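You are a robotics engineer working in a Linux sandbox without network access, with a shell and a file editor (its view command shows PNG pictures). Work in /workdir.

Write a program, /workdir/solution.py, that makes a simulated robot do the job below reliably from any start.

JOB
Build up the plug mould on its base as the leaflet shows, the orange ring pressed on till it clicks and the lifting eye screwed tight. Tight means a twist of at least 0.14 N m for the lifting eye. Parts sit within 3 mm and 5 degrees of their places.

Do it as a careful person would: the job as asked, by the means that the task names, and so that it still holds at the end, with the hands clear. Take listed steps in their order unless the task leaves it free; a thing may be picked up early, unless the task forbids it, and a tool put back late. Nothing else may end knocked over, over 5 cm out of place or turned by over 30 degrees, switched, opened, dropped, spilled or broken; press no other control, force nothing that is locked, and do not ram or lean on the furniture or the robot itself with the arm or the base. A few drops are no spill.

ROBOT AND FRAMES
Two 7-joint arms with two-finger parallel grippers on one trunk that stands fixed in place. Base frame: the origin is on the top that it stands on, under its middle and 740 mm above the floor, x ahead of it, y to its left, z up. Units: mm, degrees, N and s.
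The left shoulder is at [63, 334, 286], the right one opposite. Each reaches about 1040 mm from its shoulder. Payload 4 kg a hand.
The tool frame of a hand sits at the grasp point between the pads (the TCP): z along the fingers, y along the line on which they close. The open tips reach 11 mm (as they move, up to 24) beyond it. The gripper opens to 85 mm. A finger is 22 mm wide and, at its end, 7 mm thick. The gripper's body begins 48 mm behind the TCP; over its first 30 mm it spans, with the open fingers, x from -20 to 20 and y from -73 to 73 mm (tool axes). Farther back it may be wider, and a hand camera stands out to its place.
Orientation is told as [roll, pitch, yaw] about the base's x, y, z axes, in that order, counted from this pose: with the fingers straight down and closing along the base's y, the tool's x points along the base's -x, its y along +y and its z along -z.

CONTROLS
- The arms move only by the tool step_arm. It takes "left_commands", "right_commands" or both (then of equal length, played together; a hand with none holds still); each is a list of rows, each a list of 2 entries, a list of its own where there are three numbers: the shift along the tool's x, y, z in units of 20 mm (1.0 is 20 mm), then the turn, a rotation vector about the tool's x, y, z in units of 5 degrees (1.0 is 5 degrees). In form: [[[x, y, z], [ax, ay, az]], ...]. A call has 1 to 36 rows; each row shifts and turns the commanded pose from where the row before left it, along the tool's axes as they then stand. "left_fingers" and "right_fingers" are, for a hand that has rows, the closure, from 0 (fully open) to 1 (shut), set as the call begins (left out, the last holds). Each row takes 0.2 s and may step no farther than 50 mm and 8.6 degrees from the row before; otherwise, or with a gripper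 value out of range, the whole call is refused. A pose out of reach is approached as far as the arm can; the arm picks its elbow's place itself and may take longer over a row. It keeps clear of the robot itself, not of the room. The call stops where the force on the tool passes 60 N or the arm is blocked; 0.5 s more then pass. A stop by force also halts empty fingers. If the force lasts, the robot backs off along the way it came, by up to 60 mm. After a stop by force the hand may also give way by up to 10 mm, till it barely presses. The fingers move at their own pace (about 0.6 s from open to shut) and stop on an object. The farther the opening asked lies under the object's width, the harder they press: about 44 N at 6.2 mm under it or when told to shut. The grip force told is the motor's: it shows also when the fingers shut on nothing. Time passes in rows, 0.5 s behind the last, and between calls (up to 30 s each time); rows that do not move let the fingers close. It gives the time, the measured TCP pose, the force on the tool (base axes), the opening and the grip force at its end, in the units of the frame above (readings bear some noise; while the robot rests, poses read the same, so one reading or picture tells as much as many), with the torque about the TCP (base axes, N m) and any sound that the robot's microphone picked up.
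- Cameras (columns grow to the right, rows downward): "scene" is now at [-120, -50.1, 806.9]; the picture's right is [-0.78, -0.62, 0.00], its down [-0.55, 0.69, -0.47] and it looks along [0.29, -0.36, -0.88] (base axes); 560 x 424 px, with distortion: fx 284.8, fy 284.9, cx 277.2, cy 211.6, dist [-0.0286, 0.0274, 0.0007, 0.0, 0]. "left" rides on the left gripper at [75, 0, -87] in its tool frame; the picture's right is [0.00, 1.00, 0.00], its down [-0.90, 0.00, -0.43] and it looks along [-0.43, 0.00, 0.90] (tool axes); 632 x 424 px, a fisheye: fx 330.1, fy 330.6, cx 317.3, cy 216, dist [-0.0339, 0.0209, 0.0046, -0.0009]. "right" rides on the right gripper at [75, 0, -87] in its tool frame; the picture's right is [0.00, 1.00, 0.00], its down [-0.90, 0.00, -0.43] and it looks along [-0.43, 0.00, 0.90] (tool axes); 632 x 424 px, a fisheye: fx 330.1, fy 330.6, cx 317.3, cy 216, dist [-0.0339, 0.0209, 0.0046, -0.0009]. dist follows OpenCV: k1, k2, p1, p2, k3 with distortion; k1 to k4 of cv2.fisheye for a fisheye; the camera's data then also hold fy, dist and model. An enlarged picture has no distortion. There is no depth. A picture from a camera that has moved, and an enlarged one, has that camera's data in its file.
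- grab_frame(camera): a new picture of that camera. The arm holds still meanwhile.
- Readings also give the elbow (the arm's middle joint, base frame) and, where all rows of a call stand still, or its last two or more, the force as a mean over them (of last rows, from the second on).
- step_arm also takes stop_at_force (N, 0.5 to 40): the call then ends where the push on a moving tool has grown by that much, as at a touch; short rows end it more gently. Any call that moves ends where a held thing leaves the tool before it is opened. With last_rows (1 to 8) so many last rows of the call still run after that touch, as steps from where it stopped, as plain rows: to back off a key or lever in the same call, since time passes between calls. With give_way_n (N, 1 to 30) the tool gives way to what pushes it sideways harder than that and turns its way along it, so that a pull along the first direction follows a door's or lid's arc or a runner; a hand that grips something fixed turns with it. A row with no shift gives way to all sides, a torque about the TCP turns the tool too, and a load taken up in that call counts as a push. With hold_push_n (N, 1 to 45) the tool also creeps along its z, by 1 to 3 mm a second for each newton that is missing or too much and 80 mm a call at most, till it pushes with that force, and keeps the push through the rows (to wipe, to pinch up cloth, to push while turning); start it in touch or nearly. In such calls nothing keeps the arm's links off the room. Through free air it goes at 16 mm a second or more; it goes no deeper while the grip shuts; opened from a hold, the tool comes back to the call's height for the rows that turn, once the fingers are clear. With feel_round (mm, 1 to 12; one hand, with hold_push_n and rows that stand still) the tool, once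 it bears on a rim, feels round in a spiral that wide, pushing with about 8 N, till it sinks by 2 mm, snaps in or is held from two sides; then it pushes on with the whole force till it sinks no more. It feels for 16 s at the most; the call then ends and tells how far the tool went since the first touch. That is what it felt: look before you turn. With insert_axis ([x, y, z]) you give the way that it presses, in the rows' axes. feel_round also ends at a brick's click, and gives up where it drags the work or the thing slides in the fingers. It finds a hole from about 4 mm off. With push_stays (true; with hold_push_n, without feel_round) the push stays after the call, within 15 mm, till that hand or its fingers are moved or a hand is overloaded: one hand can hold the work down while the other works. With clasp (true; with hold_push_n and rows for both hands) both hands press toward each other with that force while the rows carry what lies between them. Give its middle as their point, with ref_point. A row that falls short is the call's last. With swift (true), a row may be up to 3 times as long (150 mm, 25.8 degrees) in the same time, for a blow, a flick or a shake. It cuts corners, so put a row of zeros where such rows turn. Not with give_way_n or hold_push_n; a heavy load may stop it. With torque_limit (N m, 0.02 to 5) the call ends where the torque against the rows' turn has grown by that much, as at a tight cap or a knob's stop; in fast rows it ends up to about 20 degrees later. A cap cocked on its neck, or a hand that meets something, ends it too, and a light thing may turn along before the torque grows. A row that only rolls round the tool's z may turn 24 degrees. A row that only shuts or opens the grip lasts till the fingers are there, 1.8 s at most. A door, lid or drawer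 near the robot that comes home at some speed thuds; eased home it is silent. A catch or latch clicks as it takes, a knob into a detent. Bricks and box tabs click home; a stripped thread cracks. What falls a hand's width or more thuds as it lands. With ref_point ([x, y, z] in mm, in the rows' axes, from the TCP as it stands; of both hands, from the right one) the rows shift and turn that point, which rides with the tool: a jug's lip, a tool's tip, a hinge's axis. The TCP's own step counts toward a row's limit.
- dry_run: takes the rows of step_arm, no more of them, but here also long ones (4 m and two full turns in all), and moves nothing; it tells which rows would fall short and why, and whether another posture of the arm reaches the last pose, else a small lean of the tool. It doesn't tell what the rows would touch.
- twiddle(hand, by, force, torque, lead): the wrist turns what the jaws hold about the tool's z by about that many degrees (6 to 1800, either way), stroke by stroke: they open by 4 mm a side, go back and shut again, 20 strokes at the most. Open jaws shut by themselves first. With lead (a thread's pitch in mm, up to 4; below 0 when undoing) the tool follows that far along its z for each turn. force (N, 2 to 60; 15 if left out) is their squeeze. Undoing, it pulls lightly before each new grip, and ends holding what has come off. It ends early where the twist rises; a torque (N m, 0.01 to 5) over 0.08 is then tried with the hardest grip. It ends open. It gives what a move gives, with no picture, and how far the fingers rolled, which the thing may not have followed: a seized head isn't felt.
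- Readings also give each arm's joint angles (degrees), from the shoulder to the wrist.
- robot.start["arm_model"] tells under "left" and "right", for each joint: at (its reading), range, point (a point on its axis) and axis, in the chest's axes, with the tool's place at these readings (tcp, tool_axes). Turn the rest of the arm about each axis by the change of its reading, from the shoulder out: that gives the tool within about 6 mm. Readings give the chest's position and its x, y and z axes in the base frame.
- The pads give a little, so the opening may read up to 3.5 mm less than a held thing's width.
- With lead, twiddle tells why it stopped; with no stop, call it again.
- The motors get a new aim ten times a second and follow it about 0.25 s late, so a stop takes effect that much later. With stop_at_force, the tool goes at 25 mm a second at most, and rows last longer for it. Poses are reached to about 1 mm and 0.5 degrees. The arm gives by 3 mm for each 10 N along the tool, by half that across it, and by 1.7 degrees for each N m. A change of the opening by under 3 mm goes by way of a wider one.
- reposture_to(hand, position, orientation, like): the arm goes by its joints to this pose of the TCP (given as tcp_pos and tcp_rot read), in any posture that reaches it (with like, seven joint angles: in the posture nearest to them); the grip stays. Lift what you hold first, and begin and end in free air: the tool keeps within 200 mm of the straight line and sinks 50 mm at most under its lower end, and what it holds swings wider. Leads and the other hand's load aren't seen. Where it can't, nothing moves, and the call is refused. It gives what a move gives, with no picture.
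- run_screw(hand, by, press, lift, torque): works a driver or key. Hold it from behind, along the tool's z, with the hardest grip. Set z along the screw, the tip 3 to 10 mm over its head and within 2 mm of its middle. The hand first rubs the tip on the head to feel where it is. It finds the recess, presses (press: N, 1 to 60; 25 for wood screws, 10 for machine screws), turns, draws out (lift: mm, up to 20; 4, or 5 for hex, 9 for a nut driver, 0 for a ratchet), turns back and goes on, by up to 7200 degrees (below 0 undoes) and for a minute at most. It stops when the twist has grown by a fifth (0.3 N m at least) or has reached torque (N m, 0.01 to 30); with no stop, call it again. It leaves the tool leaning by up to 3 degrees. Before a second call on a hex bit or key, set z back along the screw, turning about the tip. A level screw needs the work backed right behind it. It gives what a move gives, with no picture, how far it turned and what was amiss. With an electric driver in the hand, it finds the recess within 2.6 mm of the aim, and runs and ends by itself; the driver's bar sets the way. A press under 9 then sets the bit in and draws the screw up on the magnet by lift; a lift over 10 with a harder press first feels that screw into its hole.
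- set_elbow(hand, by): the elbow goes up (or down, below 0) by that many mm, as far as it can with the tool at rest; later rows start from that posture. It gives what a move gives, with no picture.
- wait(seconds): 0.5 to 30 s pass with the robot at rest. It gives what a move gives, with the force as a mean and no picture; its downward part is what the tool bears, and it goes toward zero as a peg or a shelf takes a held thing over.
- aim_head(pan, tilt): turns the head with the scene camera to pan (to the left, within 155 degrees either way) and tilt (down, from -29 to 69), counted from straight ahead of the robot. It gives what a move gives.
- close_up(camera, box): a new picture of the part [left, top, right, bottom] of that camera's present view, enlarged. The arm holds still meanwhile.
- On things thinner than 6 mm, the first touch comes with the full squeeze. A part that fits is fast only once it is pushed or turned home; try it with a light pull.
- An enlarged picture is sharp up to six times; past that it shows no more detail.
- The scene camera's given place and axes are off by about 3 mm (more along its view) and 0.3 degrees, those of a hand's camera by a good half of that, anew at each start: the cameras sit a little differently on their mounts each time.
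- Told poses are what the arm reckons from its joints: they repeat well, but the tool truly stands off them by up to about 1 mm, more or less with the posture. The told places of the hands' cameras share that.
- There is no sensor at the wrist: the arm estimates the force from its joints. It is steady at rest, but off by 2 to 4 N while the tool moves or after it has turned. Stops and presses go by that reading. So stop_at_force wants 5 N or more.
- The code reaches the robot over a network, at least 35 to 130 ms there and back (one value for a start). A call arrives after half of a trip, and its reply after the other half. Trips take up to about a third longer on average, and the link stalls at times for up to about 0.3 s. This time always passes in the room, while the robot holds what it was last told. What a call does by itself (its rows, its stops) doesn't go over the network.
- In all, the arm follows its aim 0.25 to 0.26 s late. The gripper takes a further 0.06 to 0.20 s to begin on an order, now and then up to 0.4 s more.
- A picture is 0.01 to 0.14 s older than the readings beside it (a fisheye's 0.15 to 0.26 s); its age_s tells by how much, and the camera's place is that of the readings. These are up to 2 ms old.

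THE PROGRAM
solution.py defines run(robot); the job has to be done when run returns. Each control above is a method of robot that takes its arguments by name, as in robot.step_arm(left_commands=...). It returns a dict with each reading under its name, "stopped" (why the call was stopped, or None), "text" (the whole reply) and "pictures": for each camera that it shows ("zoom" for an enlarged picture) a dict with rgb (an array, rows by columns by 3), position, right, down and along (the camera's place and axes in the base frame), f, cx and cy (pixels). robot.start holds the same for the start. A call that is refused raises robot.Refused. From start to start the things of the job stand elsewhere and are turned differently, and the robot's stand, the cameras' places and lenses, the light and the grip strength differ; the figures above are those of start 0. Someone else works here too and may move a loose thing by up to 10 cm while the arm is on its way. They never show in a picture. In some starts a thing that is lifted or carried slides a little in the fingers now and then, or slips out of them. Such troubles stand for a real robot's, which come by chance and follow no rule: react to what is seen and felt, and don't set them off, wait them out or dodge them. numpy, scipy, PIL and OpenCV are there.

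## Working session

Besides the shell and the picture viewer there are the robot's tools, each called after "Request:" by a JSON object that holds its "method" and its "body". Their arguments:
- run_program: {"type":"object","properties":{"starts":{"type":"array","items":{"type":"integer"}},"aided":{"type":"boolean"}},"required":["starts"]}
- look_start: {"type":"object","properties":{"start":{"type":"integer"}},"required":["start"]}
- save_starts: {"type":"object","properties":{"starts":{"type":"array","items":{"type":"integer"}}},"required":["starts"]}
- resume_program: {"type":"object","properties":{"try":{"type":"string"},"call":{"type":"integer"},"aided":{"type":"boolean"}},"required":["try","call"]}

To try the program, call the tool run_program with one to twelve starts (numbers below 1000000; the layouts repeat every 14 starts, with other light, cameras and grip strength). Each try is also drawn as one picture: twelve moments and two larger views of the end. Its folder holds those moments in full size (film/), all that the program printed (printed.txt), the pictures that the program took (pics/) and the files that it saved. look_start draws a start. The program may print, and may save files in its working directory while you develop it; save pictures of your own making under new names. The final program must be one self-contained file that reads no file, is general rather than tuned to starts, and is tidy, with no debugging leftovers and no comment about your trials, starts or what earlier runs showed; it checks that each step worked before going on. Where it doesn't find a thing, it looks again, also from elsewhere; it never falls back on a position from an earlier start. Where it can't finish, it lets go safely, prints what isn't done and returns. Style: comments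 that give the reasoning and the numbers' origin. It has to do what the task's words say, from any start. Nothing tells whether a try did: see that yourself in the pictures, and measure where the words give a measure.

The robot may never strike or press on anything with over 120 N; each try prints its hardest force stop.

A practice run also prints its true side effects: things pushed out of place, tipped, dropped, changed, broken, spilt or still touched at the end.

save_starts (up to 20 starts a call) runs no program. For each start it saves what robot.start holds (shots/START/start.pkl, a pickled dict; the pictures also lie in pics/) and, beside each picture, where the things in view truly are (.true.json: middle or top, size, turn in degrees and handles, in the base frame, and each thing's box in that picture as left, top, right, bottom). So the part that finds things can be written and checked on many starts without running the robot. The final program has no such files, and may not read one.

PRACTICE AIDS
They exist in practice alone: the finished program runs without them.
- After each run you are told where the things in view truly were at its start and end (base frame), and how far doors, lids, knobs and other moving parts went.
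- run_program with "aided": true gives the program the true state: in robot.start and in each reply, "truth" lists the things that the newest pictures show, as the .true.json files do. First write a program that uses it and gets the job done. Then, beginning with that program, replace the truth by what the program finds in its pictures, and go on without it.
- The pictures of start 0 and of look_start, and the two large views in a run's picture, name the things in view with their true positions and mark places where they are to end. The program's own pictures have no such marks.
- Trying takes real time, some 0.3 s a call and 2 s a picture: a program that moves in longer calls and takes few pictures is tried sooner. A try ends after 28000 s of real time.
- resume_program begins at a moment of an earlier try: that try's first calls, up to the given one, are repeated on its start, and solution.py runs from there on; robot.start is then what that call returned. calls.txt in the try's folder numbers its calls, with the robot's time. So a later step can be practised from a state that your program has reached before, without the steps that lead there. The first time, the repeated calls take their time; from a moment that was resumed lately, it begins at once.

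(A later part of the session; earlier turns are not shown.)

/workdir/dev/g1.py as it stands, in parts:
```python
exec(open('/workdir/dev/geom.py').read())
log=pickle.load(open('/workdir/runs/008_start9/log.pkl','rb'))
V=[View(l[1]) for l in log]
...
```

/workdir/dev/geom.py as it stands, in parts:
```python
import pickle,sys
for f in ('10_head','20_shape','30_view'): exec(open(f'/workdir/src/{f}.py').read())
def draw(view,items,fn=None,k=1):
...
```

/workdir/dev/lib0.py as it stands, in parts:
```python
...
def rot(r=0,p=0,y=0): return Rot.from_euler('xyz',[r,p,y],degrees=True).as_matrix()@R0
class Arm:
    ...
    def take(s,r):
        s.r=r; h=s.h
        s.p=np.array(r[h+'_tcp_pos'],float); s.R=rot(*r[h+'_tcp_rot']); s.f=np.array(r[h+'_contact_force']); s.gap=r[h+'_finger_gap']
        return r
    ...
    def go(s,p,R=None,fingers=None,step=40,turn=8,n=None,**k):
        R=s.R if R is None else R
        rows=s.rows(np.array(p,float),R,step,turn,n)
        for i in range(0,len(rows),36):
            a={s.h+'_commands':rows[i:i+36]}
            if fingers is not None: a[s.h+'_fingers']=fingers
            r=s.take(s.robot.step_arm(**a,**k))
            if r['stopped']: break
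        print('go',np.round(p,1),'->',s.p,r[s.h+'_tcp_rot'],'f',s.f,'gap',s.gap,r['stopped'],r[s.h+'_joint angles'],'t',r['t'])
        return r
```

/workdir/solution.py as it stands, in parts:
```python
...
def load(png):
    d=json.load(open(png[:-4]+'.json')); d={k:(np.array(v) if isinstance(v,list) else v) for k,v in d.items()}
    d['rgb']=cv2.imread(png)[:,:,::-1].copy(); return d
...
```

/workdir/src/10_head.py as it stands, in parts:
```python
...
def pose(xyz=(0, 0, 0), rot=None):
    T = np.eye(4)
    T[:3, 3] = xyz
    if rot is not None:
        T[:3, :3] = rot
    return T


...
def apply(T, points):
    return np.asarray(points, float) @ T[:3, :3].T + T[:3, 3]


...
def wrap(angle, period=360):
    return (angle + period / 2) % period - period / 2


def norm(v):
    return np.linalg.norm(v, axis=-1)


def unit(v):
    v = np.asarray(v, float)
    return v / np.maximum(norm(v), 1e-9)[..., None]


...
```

View /workdir/pics/m1.png

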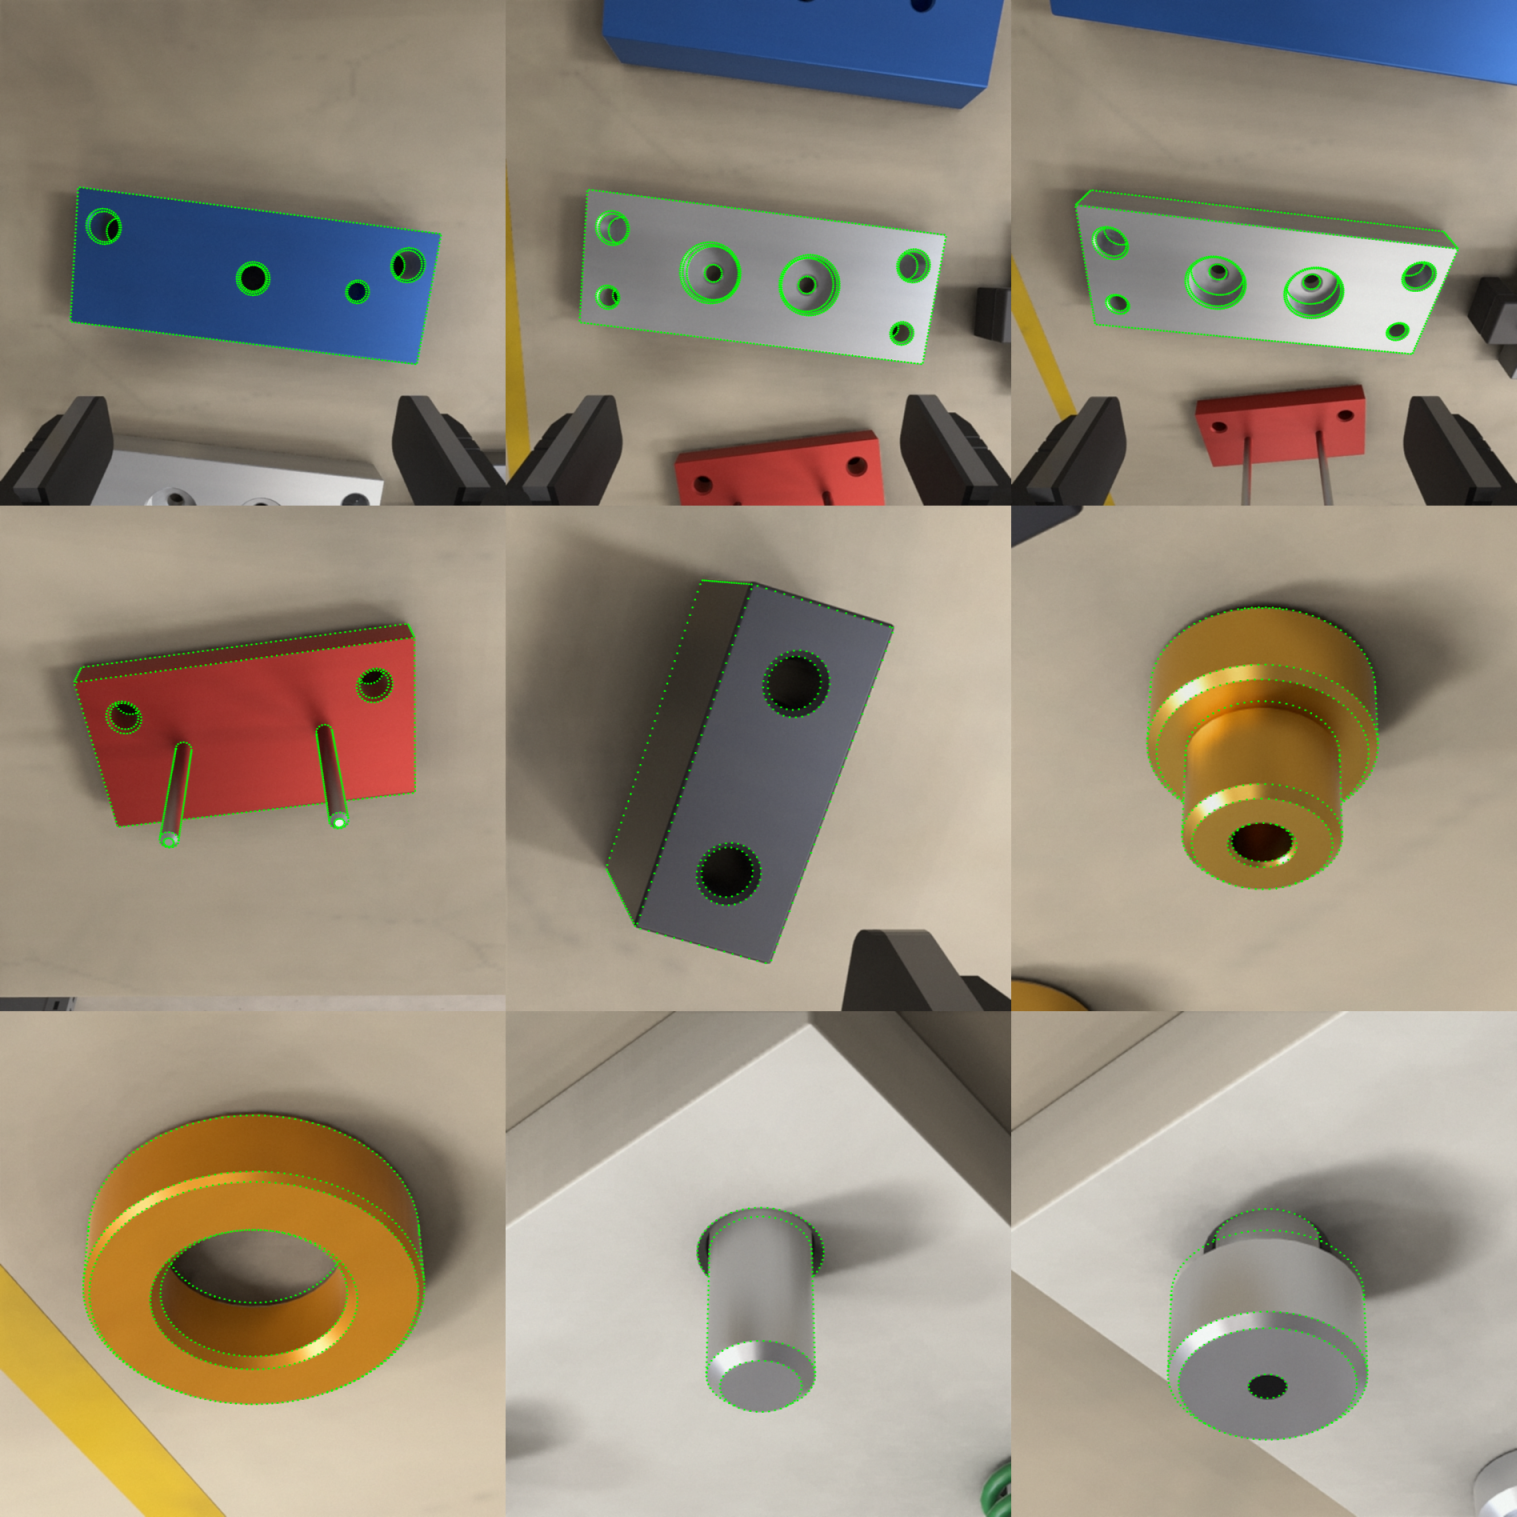

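```bash
cd /workdir
cat > src/50_kin.py <<'E'
# ---------------------------------------------------------------- the arms' reach

def about(axis, angles):
    """Rotation matrices about y (axis 1) or z (axis 2) for an array of angles."""
    vectors = np.zeros((np.size(angles), 3))
    vectors[:, axis] = np.ravel(angles)
    return Rotation.from_rotvec(vectors, degrees=True).as_matrix()


def three_angles(R):
    """a, b, c with R = Rz(a) Ry(b) Rz(c)."""
    return np.degrees([np.arctan2(R[:, 1, 2], R[:, 0, 2]), np.arccos(np.clip(R[:, 2, 2], -1, 1)),
                       np.arctan2(R[:, 2, 1], -R[:, 2, 0])])


def other_branch(angles, where):
    return np.where(where, [wrap(angles[0] + 180), -angles[1], wrap(angles[2] + 180)], angles)


class Linkage:
    """An arm as a ball shoulder, a hinge elbow and a ball wrist. That leaves out side
    offsets of some 20 mm, which the margins of the plans cover."""

    def __init__(self, model, chest):
        points = apply(chest, model["point"])
        self.shoulder = np.append(points[0, :2], points[1, 2])
        self.upper, self.fore = norm(points[3] - points[1]), norm(points[5] - points[3])
        self.hand = norm(apply(chest, model["tcp"]) - points[5])
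        self.sign = -np.sign(model["axis"][0][2])  # the arms are mirror images

    def solve(self, tools, swivel):
        """Joint angles, elbows and wrists for tool poses; swivel turns the elbow out of
        the upright plane through shoulder and wrist. Also the shoulder-wrist distance."""
        wrist = tools[:, :3, 3] - self.hand * tools[:, :3, 2]
        span = norm(wrist - self.shoulder)
        out = unit(wrist - self.shoulder)
        up = unit((0, 0, 1) - out * out[:, 2:])
        angle = np.radians(np.broadcast_to(swivel, len(tools)))[:, None]
        bulge = np.cos(angle) * up + np.sin(angle) * np.cross(out, up)
        run = (self.upper ** 2 - self.fore ** 2 + span ** 2) / (2 * span)
        rise = np.sqrt(np.maximum(self.upper ** 2 - run ** 2, 1))
        elbow = self.shoulder + run[:, None] * out + rise[:, None] * bulge
        upper, fore = unit(elbow - self.shoulder), unit(wrist - elbow)
        hinge = unit(np.cross(upper, fore))
        frame = np.stack([np.cross(hinge, upper), hinge, upper], 2)
        bend = np.degrees(np.arccos(np.clip((upper * fore).sum(1), -1, 1)))
        first = three_angles(frame)
        first = other_branch(first, np.abs(first[2]) > 90)
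        last = three_angles((frame @ about(1, bend)).transpose(0, 2, 1)
                            @ tools[:, :3, :3] @ about(2, 180))
        s = self.sign
        joints = np.stack([-s * first[0], first[1], s * first[2], bend,
                           s * last[0], last[1], s * last[2]], 1)
        return joints, elbow, wrist, span


E
cat > dev/k1.py <<'E'
import pickle
for f in ('10_head','50_kin'): exec(open(f'/workdir/src/{f}.py').read())
def tool(d,h='right'): return pose(d[h+'_tcp_pos'],Rotation.from_euler('xyz',d[h+'_tcp_rot'],degrees=True).as_matrix()@np.diag([-1,1,-1]))
d=pickle.load(open('shots/0/start.pkl','rb'))
L={h:Linkage(d['arm_model'][h],pose(d['chest position'])) for h in ('left','right')}
print(vars(L['left']))
log=pickle.load(open('/workdir/runs/008_start9/log.pkl','rb'))
for h,r in [('left',d),('right',d)]+[('right',l[2]) for l in log[::5]]:
    sw=np.arange(-90,90,1.); q,e,w,s=L[h].solve(np.repeat(tool(r,h)[None],len(sw),0),sw); i=norm(e-r[h+'_elbow']).argmin()
    print(h,sw[i],q[i].round(0),r[h+'_joint angles'],norm(e[i]-r[h+'_elbow']).round(1),s[i].round())
E
python3 dev/k1.py
cat dev/lib0.py src/10_head.py src/50_kin.py > solution.py; cat >> solution.py <<'E'
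def run(robot):
    a=Arm(robot); b=Arm(robot,'left'); log=[]
    L={h:Linkage(robot.start['arm_model'][h],pose(robot.start['chest position'])) for h in ('left','right')}
    def rep(a,p,rpy,sw=0):
        q=L[a.h].solve(pose(p,rot(*rpy))[None],sw)[0][0]
        try:
            r=a.take(robot.reposture_to(hand=a.h,position=list(p),orientation=list(rpy),like=q.round(1).tolist()))
            print('rep',a.h,p,rpy,q.round(0),r[a.h+'_joint angles'],r[a.h+'_tcp_pos'],r[a.h+'_tcp_rot'],r['t'],r['stopped'],[l for l in r['text'].split('\n') if not l.startswith(('left_','right_','chest','head','t:'))])
        except robot.Refused as e: print('refused',p,rpy,e)
    def snap(name,c,box=None):
        p=robot.close_up(camera=c,box=box)['pictures']['zoom'] if box else robot.grab_frame(camera=c)['pictures'][c]
        log.append((name,p,{k:v for k,v in a.take(robot.wait(seconds=.5)).items() if k not in('pictures','text')}))
    Z=[[0,0,0],[0,0,0]]
    rep(b,[420,0,200],[0,0,90])
    rep(a,[420,-350,320],[0,-64.6,90])
    robot.wait(seconds=.5)
    snap('open','right',[200,90,440,330])
    robot.step_arm(left_commands=[Z],left_fingers=0.82); snap('shut','right',[200,90,440,330])
    rep(b,[420,0,200],[0,0,180]); robot.wait(seconds=.5); snap('side','right',[200,90,440,330])
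    rep(b,[450,300,300],[0,0,90])
    rep(a,[380,-50,300],[0,-50,170]); robot.wait(seconds=.5); snap('trunk','right')
    rep(a,[400,-450,200],[0,0,90])
    for c in (0,0.32,0.6,0.86):
        robot.step_arm(right_commands=[Z],right_fingers=c); snap('fing','right',[160,120,480,424])
    rep(a,[222,-401,120],[0,-20,90])
    rep(a,[222,-401,120],[0,20,270])
    rep(a,[300,-700,300],[0,0,45])
    rep(b,[111,-237,110],[0,20,120])
    rep(b,[207,-439,150],[0,20,100])
    pickle.dump(log,open('log.pkl','wb'))
E
```

```text
{'shoulder': array([ 59.9, 330. , 285.7]), 'upper': np.float64(420.82657948375834), 'fore': np.float64(314.4538598904456), 'hand': np.float64(309.50016155084626), 'sign': np.float64(1.0)}
left -2.0 [ 38.  30.  -3.  55.   2.  95. 139.] [39.7, 29.6, -0.1, 55.3, 0.0, 95.1, 140.3] 0.9 653.0
right -21.0 [  23.   19.   58.   97.  -17.   73. -141.] [27.0, 18.5, 63.1, 98.6, -17.3, 73.4, -140.1] 0.8 493.0
right -32.0 [  25.   49.   42.   74.  -17.   77. -120.] [25.9, 48.5, 44.4, 75.6, -18.2, 77.1, -119.0] 0.9 589.0
right -1.0 [ 2. 40.  1. 79. 10. 72. 40.] [3.2, 40.3, 3.0, 78.8, 8.7, 71.9, 40.7] 1.9 572.0
right -1.0 [-28.  53.   1.  61.  -5.  77. -15.] [-26.6, 53.0, 3.6, 61.2, -6.5, 77.5, -14.0] 0.6 635.0
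right -11.0 [  -8.   52.   13.   56.  -23.   68. -111.] [-7.0, 52.1, 15.9, 56.5, -24.8, 68.5, -110.3] 0.1 651.0
right 74.0 [-11.  75. -80.  80.  52. 104. -48.] [-9.4, 76.1, -78.7, 78.2, 52.1, 102.9, -47.2] 1.2 568.0
right 29.0 [ -30.   36.  -52.  117.   45.   63. -168.] [-28.1, 36.4, -48.2, 115.4, 44.3, 61.8, -166.1] 1.8 397.0
right 48.0 [-37.  50. -70. 117.  38.  82. -36.] [-35.6, 50.6, -67.3, 115.3, 38.3, 80.8, -34.9] 0.8 396.0
```

Request:
{"method": "run_program", "body": {"starts": [1]}}

```text
start 1: the program ran to its end; ended at 85 s after 35 calls; force stops 0; side effects: none; picture: runs/009_start1/film.png
truly, at the start (base frame, mm): ejector plate middle [365.0, -508.0, 32.0], turned 55.0 degrees; core plate middle [259.0, -673.0, 9.0], turned 75.0 degrees; cavity plate middle [95.0, -598.0, 11.0], turned 63.0 degrees; return spring middle [111.0, -237.0, 29.0], turned 86.0 degrees; spacer block middle [391.0, -213.0, 17.0], turned 110.0 degrees; core insert middle [397.0, -350.0, 11.0], turned 81.0 degrees; guide pillar middle [171.0, -241.0, 21.0], turned 86.0 degrees; return spring middle [116.0, -177.0, 29.0], turned 86.0 degrees; spacer block middle [342.0, -97.0, 17.0], turned 106.0 degrees; core insert middle [310.0, -157.0, 11.0], turned 56.0 degrees; guide pillar middle [175.0, -181.0, 21.0], turned 86.0 degrees; sprue bush middle [180.0, -121.0, 21.0], turned 86.0 degrees; locating ring middle [249.0, -109.0, 6.0], turned -95.0 degrees; lifting eye middle [120.0, -117.0, 33.0], turned 86.0 degrees; spare coil middle [297.0, 49.0, 14.0], turned 98.0 degrees; filter bowl middle [202.0, -840.0, 88.0], turned 90.0 degrees
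truly, at the end (base frame, mm): ejector plate middle [365.0, -508.0, 32.0], turned 55.0 degrees; core plate middle [259.0, -673.0, 9.0], turned 75.0 degrees; cavity plate middle [95.0, -598.0, 11.0], turned 63.0 degrees; return spring middle [111.0, -237.0, 29.0], turned 86.0 degrees; spacer block middle [391.0, -213.0, 17.0], turned 110.0 degrees; core insert middle [397.0, -350.0, 11.0], turned 81.0 degrees; guide pillar middle [171.0, -241.0, 21.0], turned 86.0 degrees; return spring middle [116.0, -177.0, 29.0], turned 86.0 degrees; spacer block middle [342.0, -97.0, 17.0], turned 106.0 degrees; core insert middle [310.0, -157.0, 11.0], turned 56.0 degrees; guide pillar middle [175.0, -181.0, 21.0], turned 86.0 degrees; sprue bush middle [180.0, -121.0, 21.0], turned 86.0 degrees; locating ring middle [249.0, -109.0, 6.0], turned -95.0 degrees; lifting eye middle [120.0, -117.0, 33.0], turned 86.0 degrees; filter bowl middle [202.0, -840.0, 88.0], turned 90.0 degrees; baffle nut middle [202.0, -840.0, 87.0], turned 90.0 degrees
truly, parts that move: brown kit box left front ear turns from 90 (shut) to 0 (open) degrees: -0 at the start, -0 to -0 on the way, -0 at the end; brown kit box inner wall turns from 90 (shut) to 0 (open) degrees: 0 at the start, 0 to 0 on the way, 0 at the end; brown kit box wall top turns from 90 (shut) to 0 (open) degrees: -0 at the start, -0 to -0 on the way, -0 at the end
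rep left [420, 0, 200] [0, 0, 90] [43. 30.  0. 87. -0. 63. 47.] [42.3, 29.8, -0.1, 86.9, 0.2, 63.6, 47.8] [420.0, -0.2, 200.7] [0.1, -0.2, 89.7] 5.2 None []
rep right [420, -350, 320] [0, -64.6, 90] [-40.  31.  -0.  96. -45. 101. -38.] [-39.9, 31.3, 0.1, 96.4, -45.1, 101.3, -38.1] [419.7, -349.6, 320.6] [-0.2, -64.6, 90.1] 11.0 None []
rep left [420, 0, 200] [0, 0, 180] [ 43.  30.   0.  87.  -0.  63. -43.] [42.2, 29.5, -0.2, 87.4, 0.0, 62.9, -42.2] [420.0, -0.4, 200.0] [0.2, 0.1, 179.9] 21.0 None []
rep left [450, 300, 300] [0, 0, 90] [ 4. 12. -0. 94.  0. 74. 86.] [1.6, 12.4, -3.1, 93.8, 0.6, 73.9, 85.1] [450.4, 300.1, 299.9] [0.1, 0.1, 90.1] 30.4 None []
rep right [380, -50, 300] [0, -50, 170] [ 23.  45.  -0.  60. -28. 117. -36.] [22.7, 45.5, -1.3, 59.8, -27.5, 116.5, -36.9] [379.8, -49.8, 300.1] [0.0, -50.1, 170.0] 34.0 None []
rep right [400, -450, 200] [0, 0, 90] [-19.  15.   0. 111.  -0.  54. -71.] [-17.7, 14.5, 2.7, 111.3, -1.1, 54.3, -68.8] [399.6, -450.1, 199.7] [0.0, -0.3, 90.2] 40.1 None []
rep right [222, -401, 120] [0, -20, 90] [-47.  14.   0. 140. -20.  43. -26.] [-46.5, 13.9, 1.5, 140.3, -20.3, 42.6, -24.9] [221.7, -400.9, 120.1] [-0.2, -19.8, 90.1] 51.8 None []
rep right [222, -401, 120] [0, 20, 270] [-47.  14.   0. 140. -20.  43. 154.] [-49.6, 14.1, -2.2, 140.1, -19.1, 42.3, 153.0] [221.7, -401.1, 119.9] [-0.2, 19.8, -90.4] 61.6 None []
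rep right [300, -700, 300] [0, 0, 45] [-57.  19.   0.  85.  -0.  76. -78.] [-56.3, 18.8, 1.4, 84.9, -0.5, 76.2, -77.5] [300.1, -700.4, 300.3] [-0.1, 0.0, 44.8] 74.0 None []
rep left [111, -237, 110] [0, 20, 120] [ 90.  37.   0.  98.  21.  29. -47.] [90.7, 36.9, 1.0, 97.9, 19.1, 29.1, -45.3] [110.8, -237.1, 109.8] [0.0, 19.9, 119.9] 81.4 None []
rep left [207, -439, 150] [0, 20, 100] [79. 61.  0. 39. -0. 61.  1.] [78.7, 60.8, -0.8, 38.3, 0.2, 60.9, 0.9] [207.0, -439.2, 149.9] [0.1, 19.9, 100.1] 85.3 None []
```

```bash
cd /workdir; R=$(ls -d runs/* | tail -1); head -7 $R/printed.txt; python3 - $R <<'E'
import pickle,cv2,numpy as np,sys
log=pickle.load(open(sys.argv[1]+'/log.pkl','rb'))
ims=[np.pad(l[1]['rgb'],((0,632-l[1]['rgb'].shape[0]),(0,0),(0,0))) for l in log]
cv2.imwrite('pics/m1.png',np.vstack([np.hstack(ims[:3]),np.hstack([ims[3],ims[4],ims[7]])])[:,:,::-1])
for l in log[:4]: print({k:v for k,v in l[1].items() if k not in('rgb','dist')})
E
```

```text
rep left [420, 0, 200] [0, 0, 90] [43. 30.  0. 87. -0. 63. 47.] [42.3, 29.8, -0.1, 86.9, 0.2, 63.6, 47.8] [420.0, -0.2, 200.7] [0.1, -0.2, 89.7] 5.2 None []
rep right [420, -350, 320] [0, -64.6, 90] [-40.  31.  -0.  96. -45. 101. -38.] [-39.9, 31.3, 0.1, 96.4, -45.1, 101.3, -38.1] [419.7, -349.6, 320.6] [-0.2, -64.6, 90.1] 11.0 None []
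rep left [420, 0, 200] [0, 0, 180] [ 43.  30.   0.  87.  -0.  63. -43.] [42.2, 29.5, -0.2, 87.4, 0.0, 62.9, -42.2] [420.0, -0.4, 200.0] [0.2, 0.1, 179.9] 21.0 None []
rep left [450, 300, 300] [0, 0, 90] [ 4. 12. -0. 94.  0. 74. 86.] [1.6, 12.4, -3.1, 93.8, 0.6, 73.9, 85.1] [450.4, 300.1, 299.9] [0.1, 0.1, 90.1] 30.4 None []
rep right [380, -50, 300] [0, -50, 170] [ 23.  45.  -0.  60. -28. 117. -36.] [22.7, 45.5, -1.3, 59.8, -27.5, 116.5, -36.9] [379.8, -49.8, 300.1] [0.0, -50.1, 170.0] 34.0 None []
rep right [400, -450, 200] [0, 0, 90] [-19.  15.   0. 111.  -0.  54. -71.] [-17.7, 14.5, 2.7, 111.3, -1.1, 54.3, -68.8] [399.6, -450.1, 199.7] [0.0, -0.3, 90.2] 40.1 None []
rep right [222, -401, 120] [0, -20, 90] [-47.  14.   0. 140. -20.  43. -26.] [-46.5, 13.9, 1.5, 140.3, -20.3, 42.6, -24.9] [221.7, -400.9, 120.1] [-0.2, -19.8, 90.1] 51.8 None []
{'position': array([ 419.5, -460.5,  290. ]), 'right': array([-1.    ,  0.0025, -0.0022]), 'down': array([-0.0022, -0.0019,  1.    ]), 'along': array([0.0025, 1.    , 0.0019]), 'f': 779.8, 'cx': 307.8, 'cy': 333.3, 'age_s': 0.216}
{'position': array([ 419.6, -460.4,  289.9]), 'right': array([-1.    ,  0.0024, -0.0022]), 'down': array([-0.0022, -0.002 ,  1.    ]), 'along': array([0.0024, 1.    , 0.002 ]), 'f': 779.8, 'cx': 307.8, 'cy': 333.3, 'age_s': 0.206}
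{'position': array([ 419.5, -460.4,  289.9]), 'right': array([-1.    ,  0.0024, -0.0022]), 'down': array([-0.0022, -0.002 ,  1.    ]), 'along': array([0.0024, 1.    , 0.002 ]), 'f': 779.8, 'cx': 307.8, 'cy': 333.3, 'age_s': 0.208}
{'position': array([492.7, -69.5, 298.4]), 'right': array([-0.1745, -0.9847, -0.0014]), 'down': array([-0.2456,  0.0422,  0.9684]), 'along': array([-0.9535,  0.1693, -0.2493]), 'f': 330.1, 'cx': 317.3, 'cy': 216.0, 'fy': 330.6, 'model': 'fisheye', 'age_s': 0.236}
```

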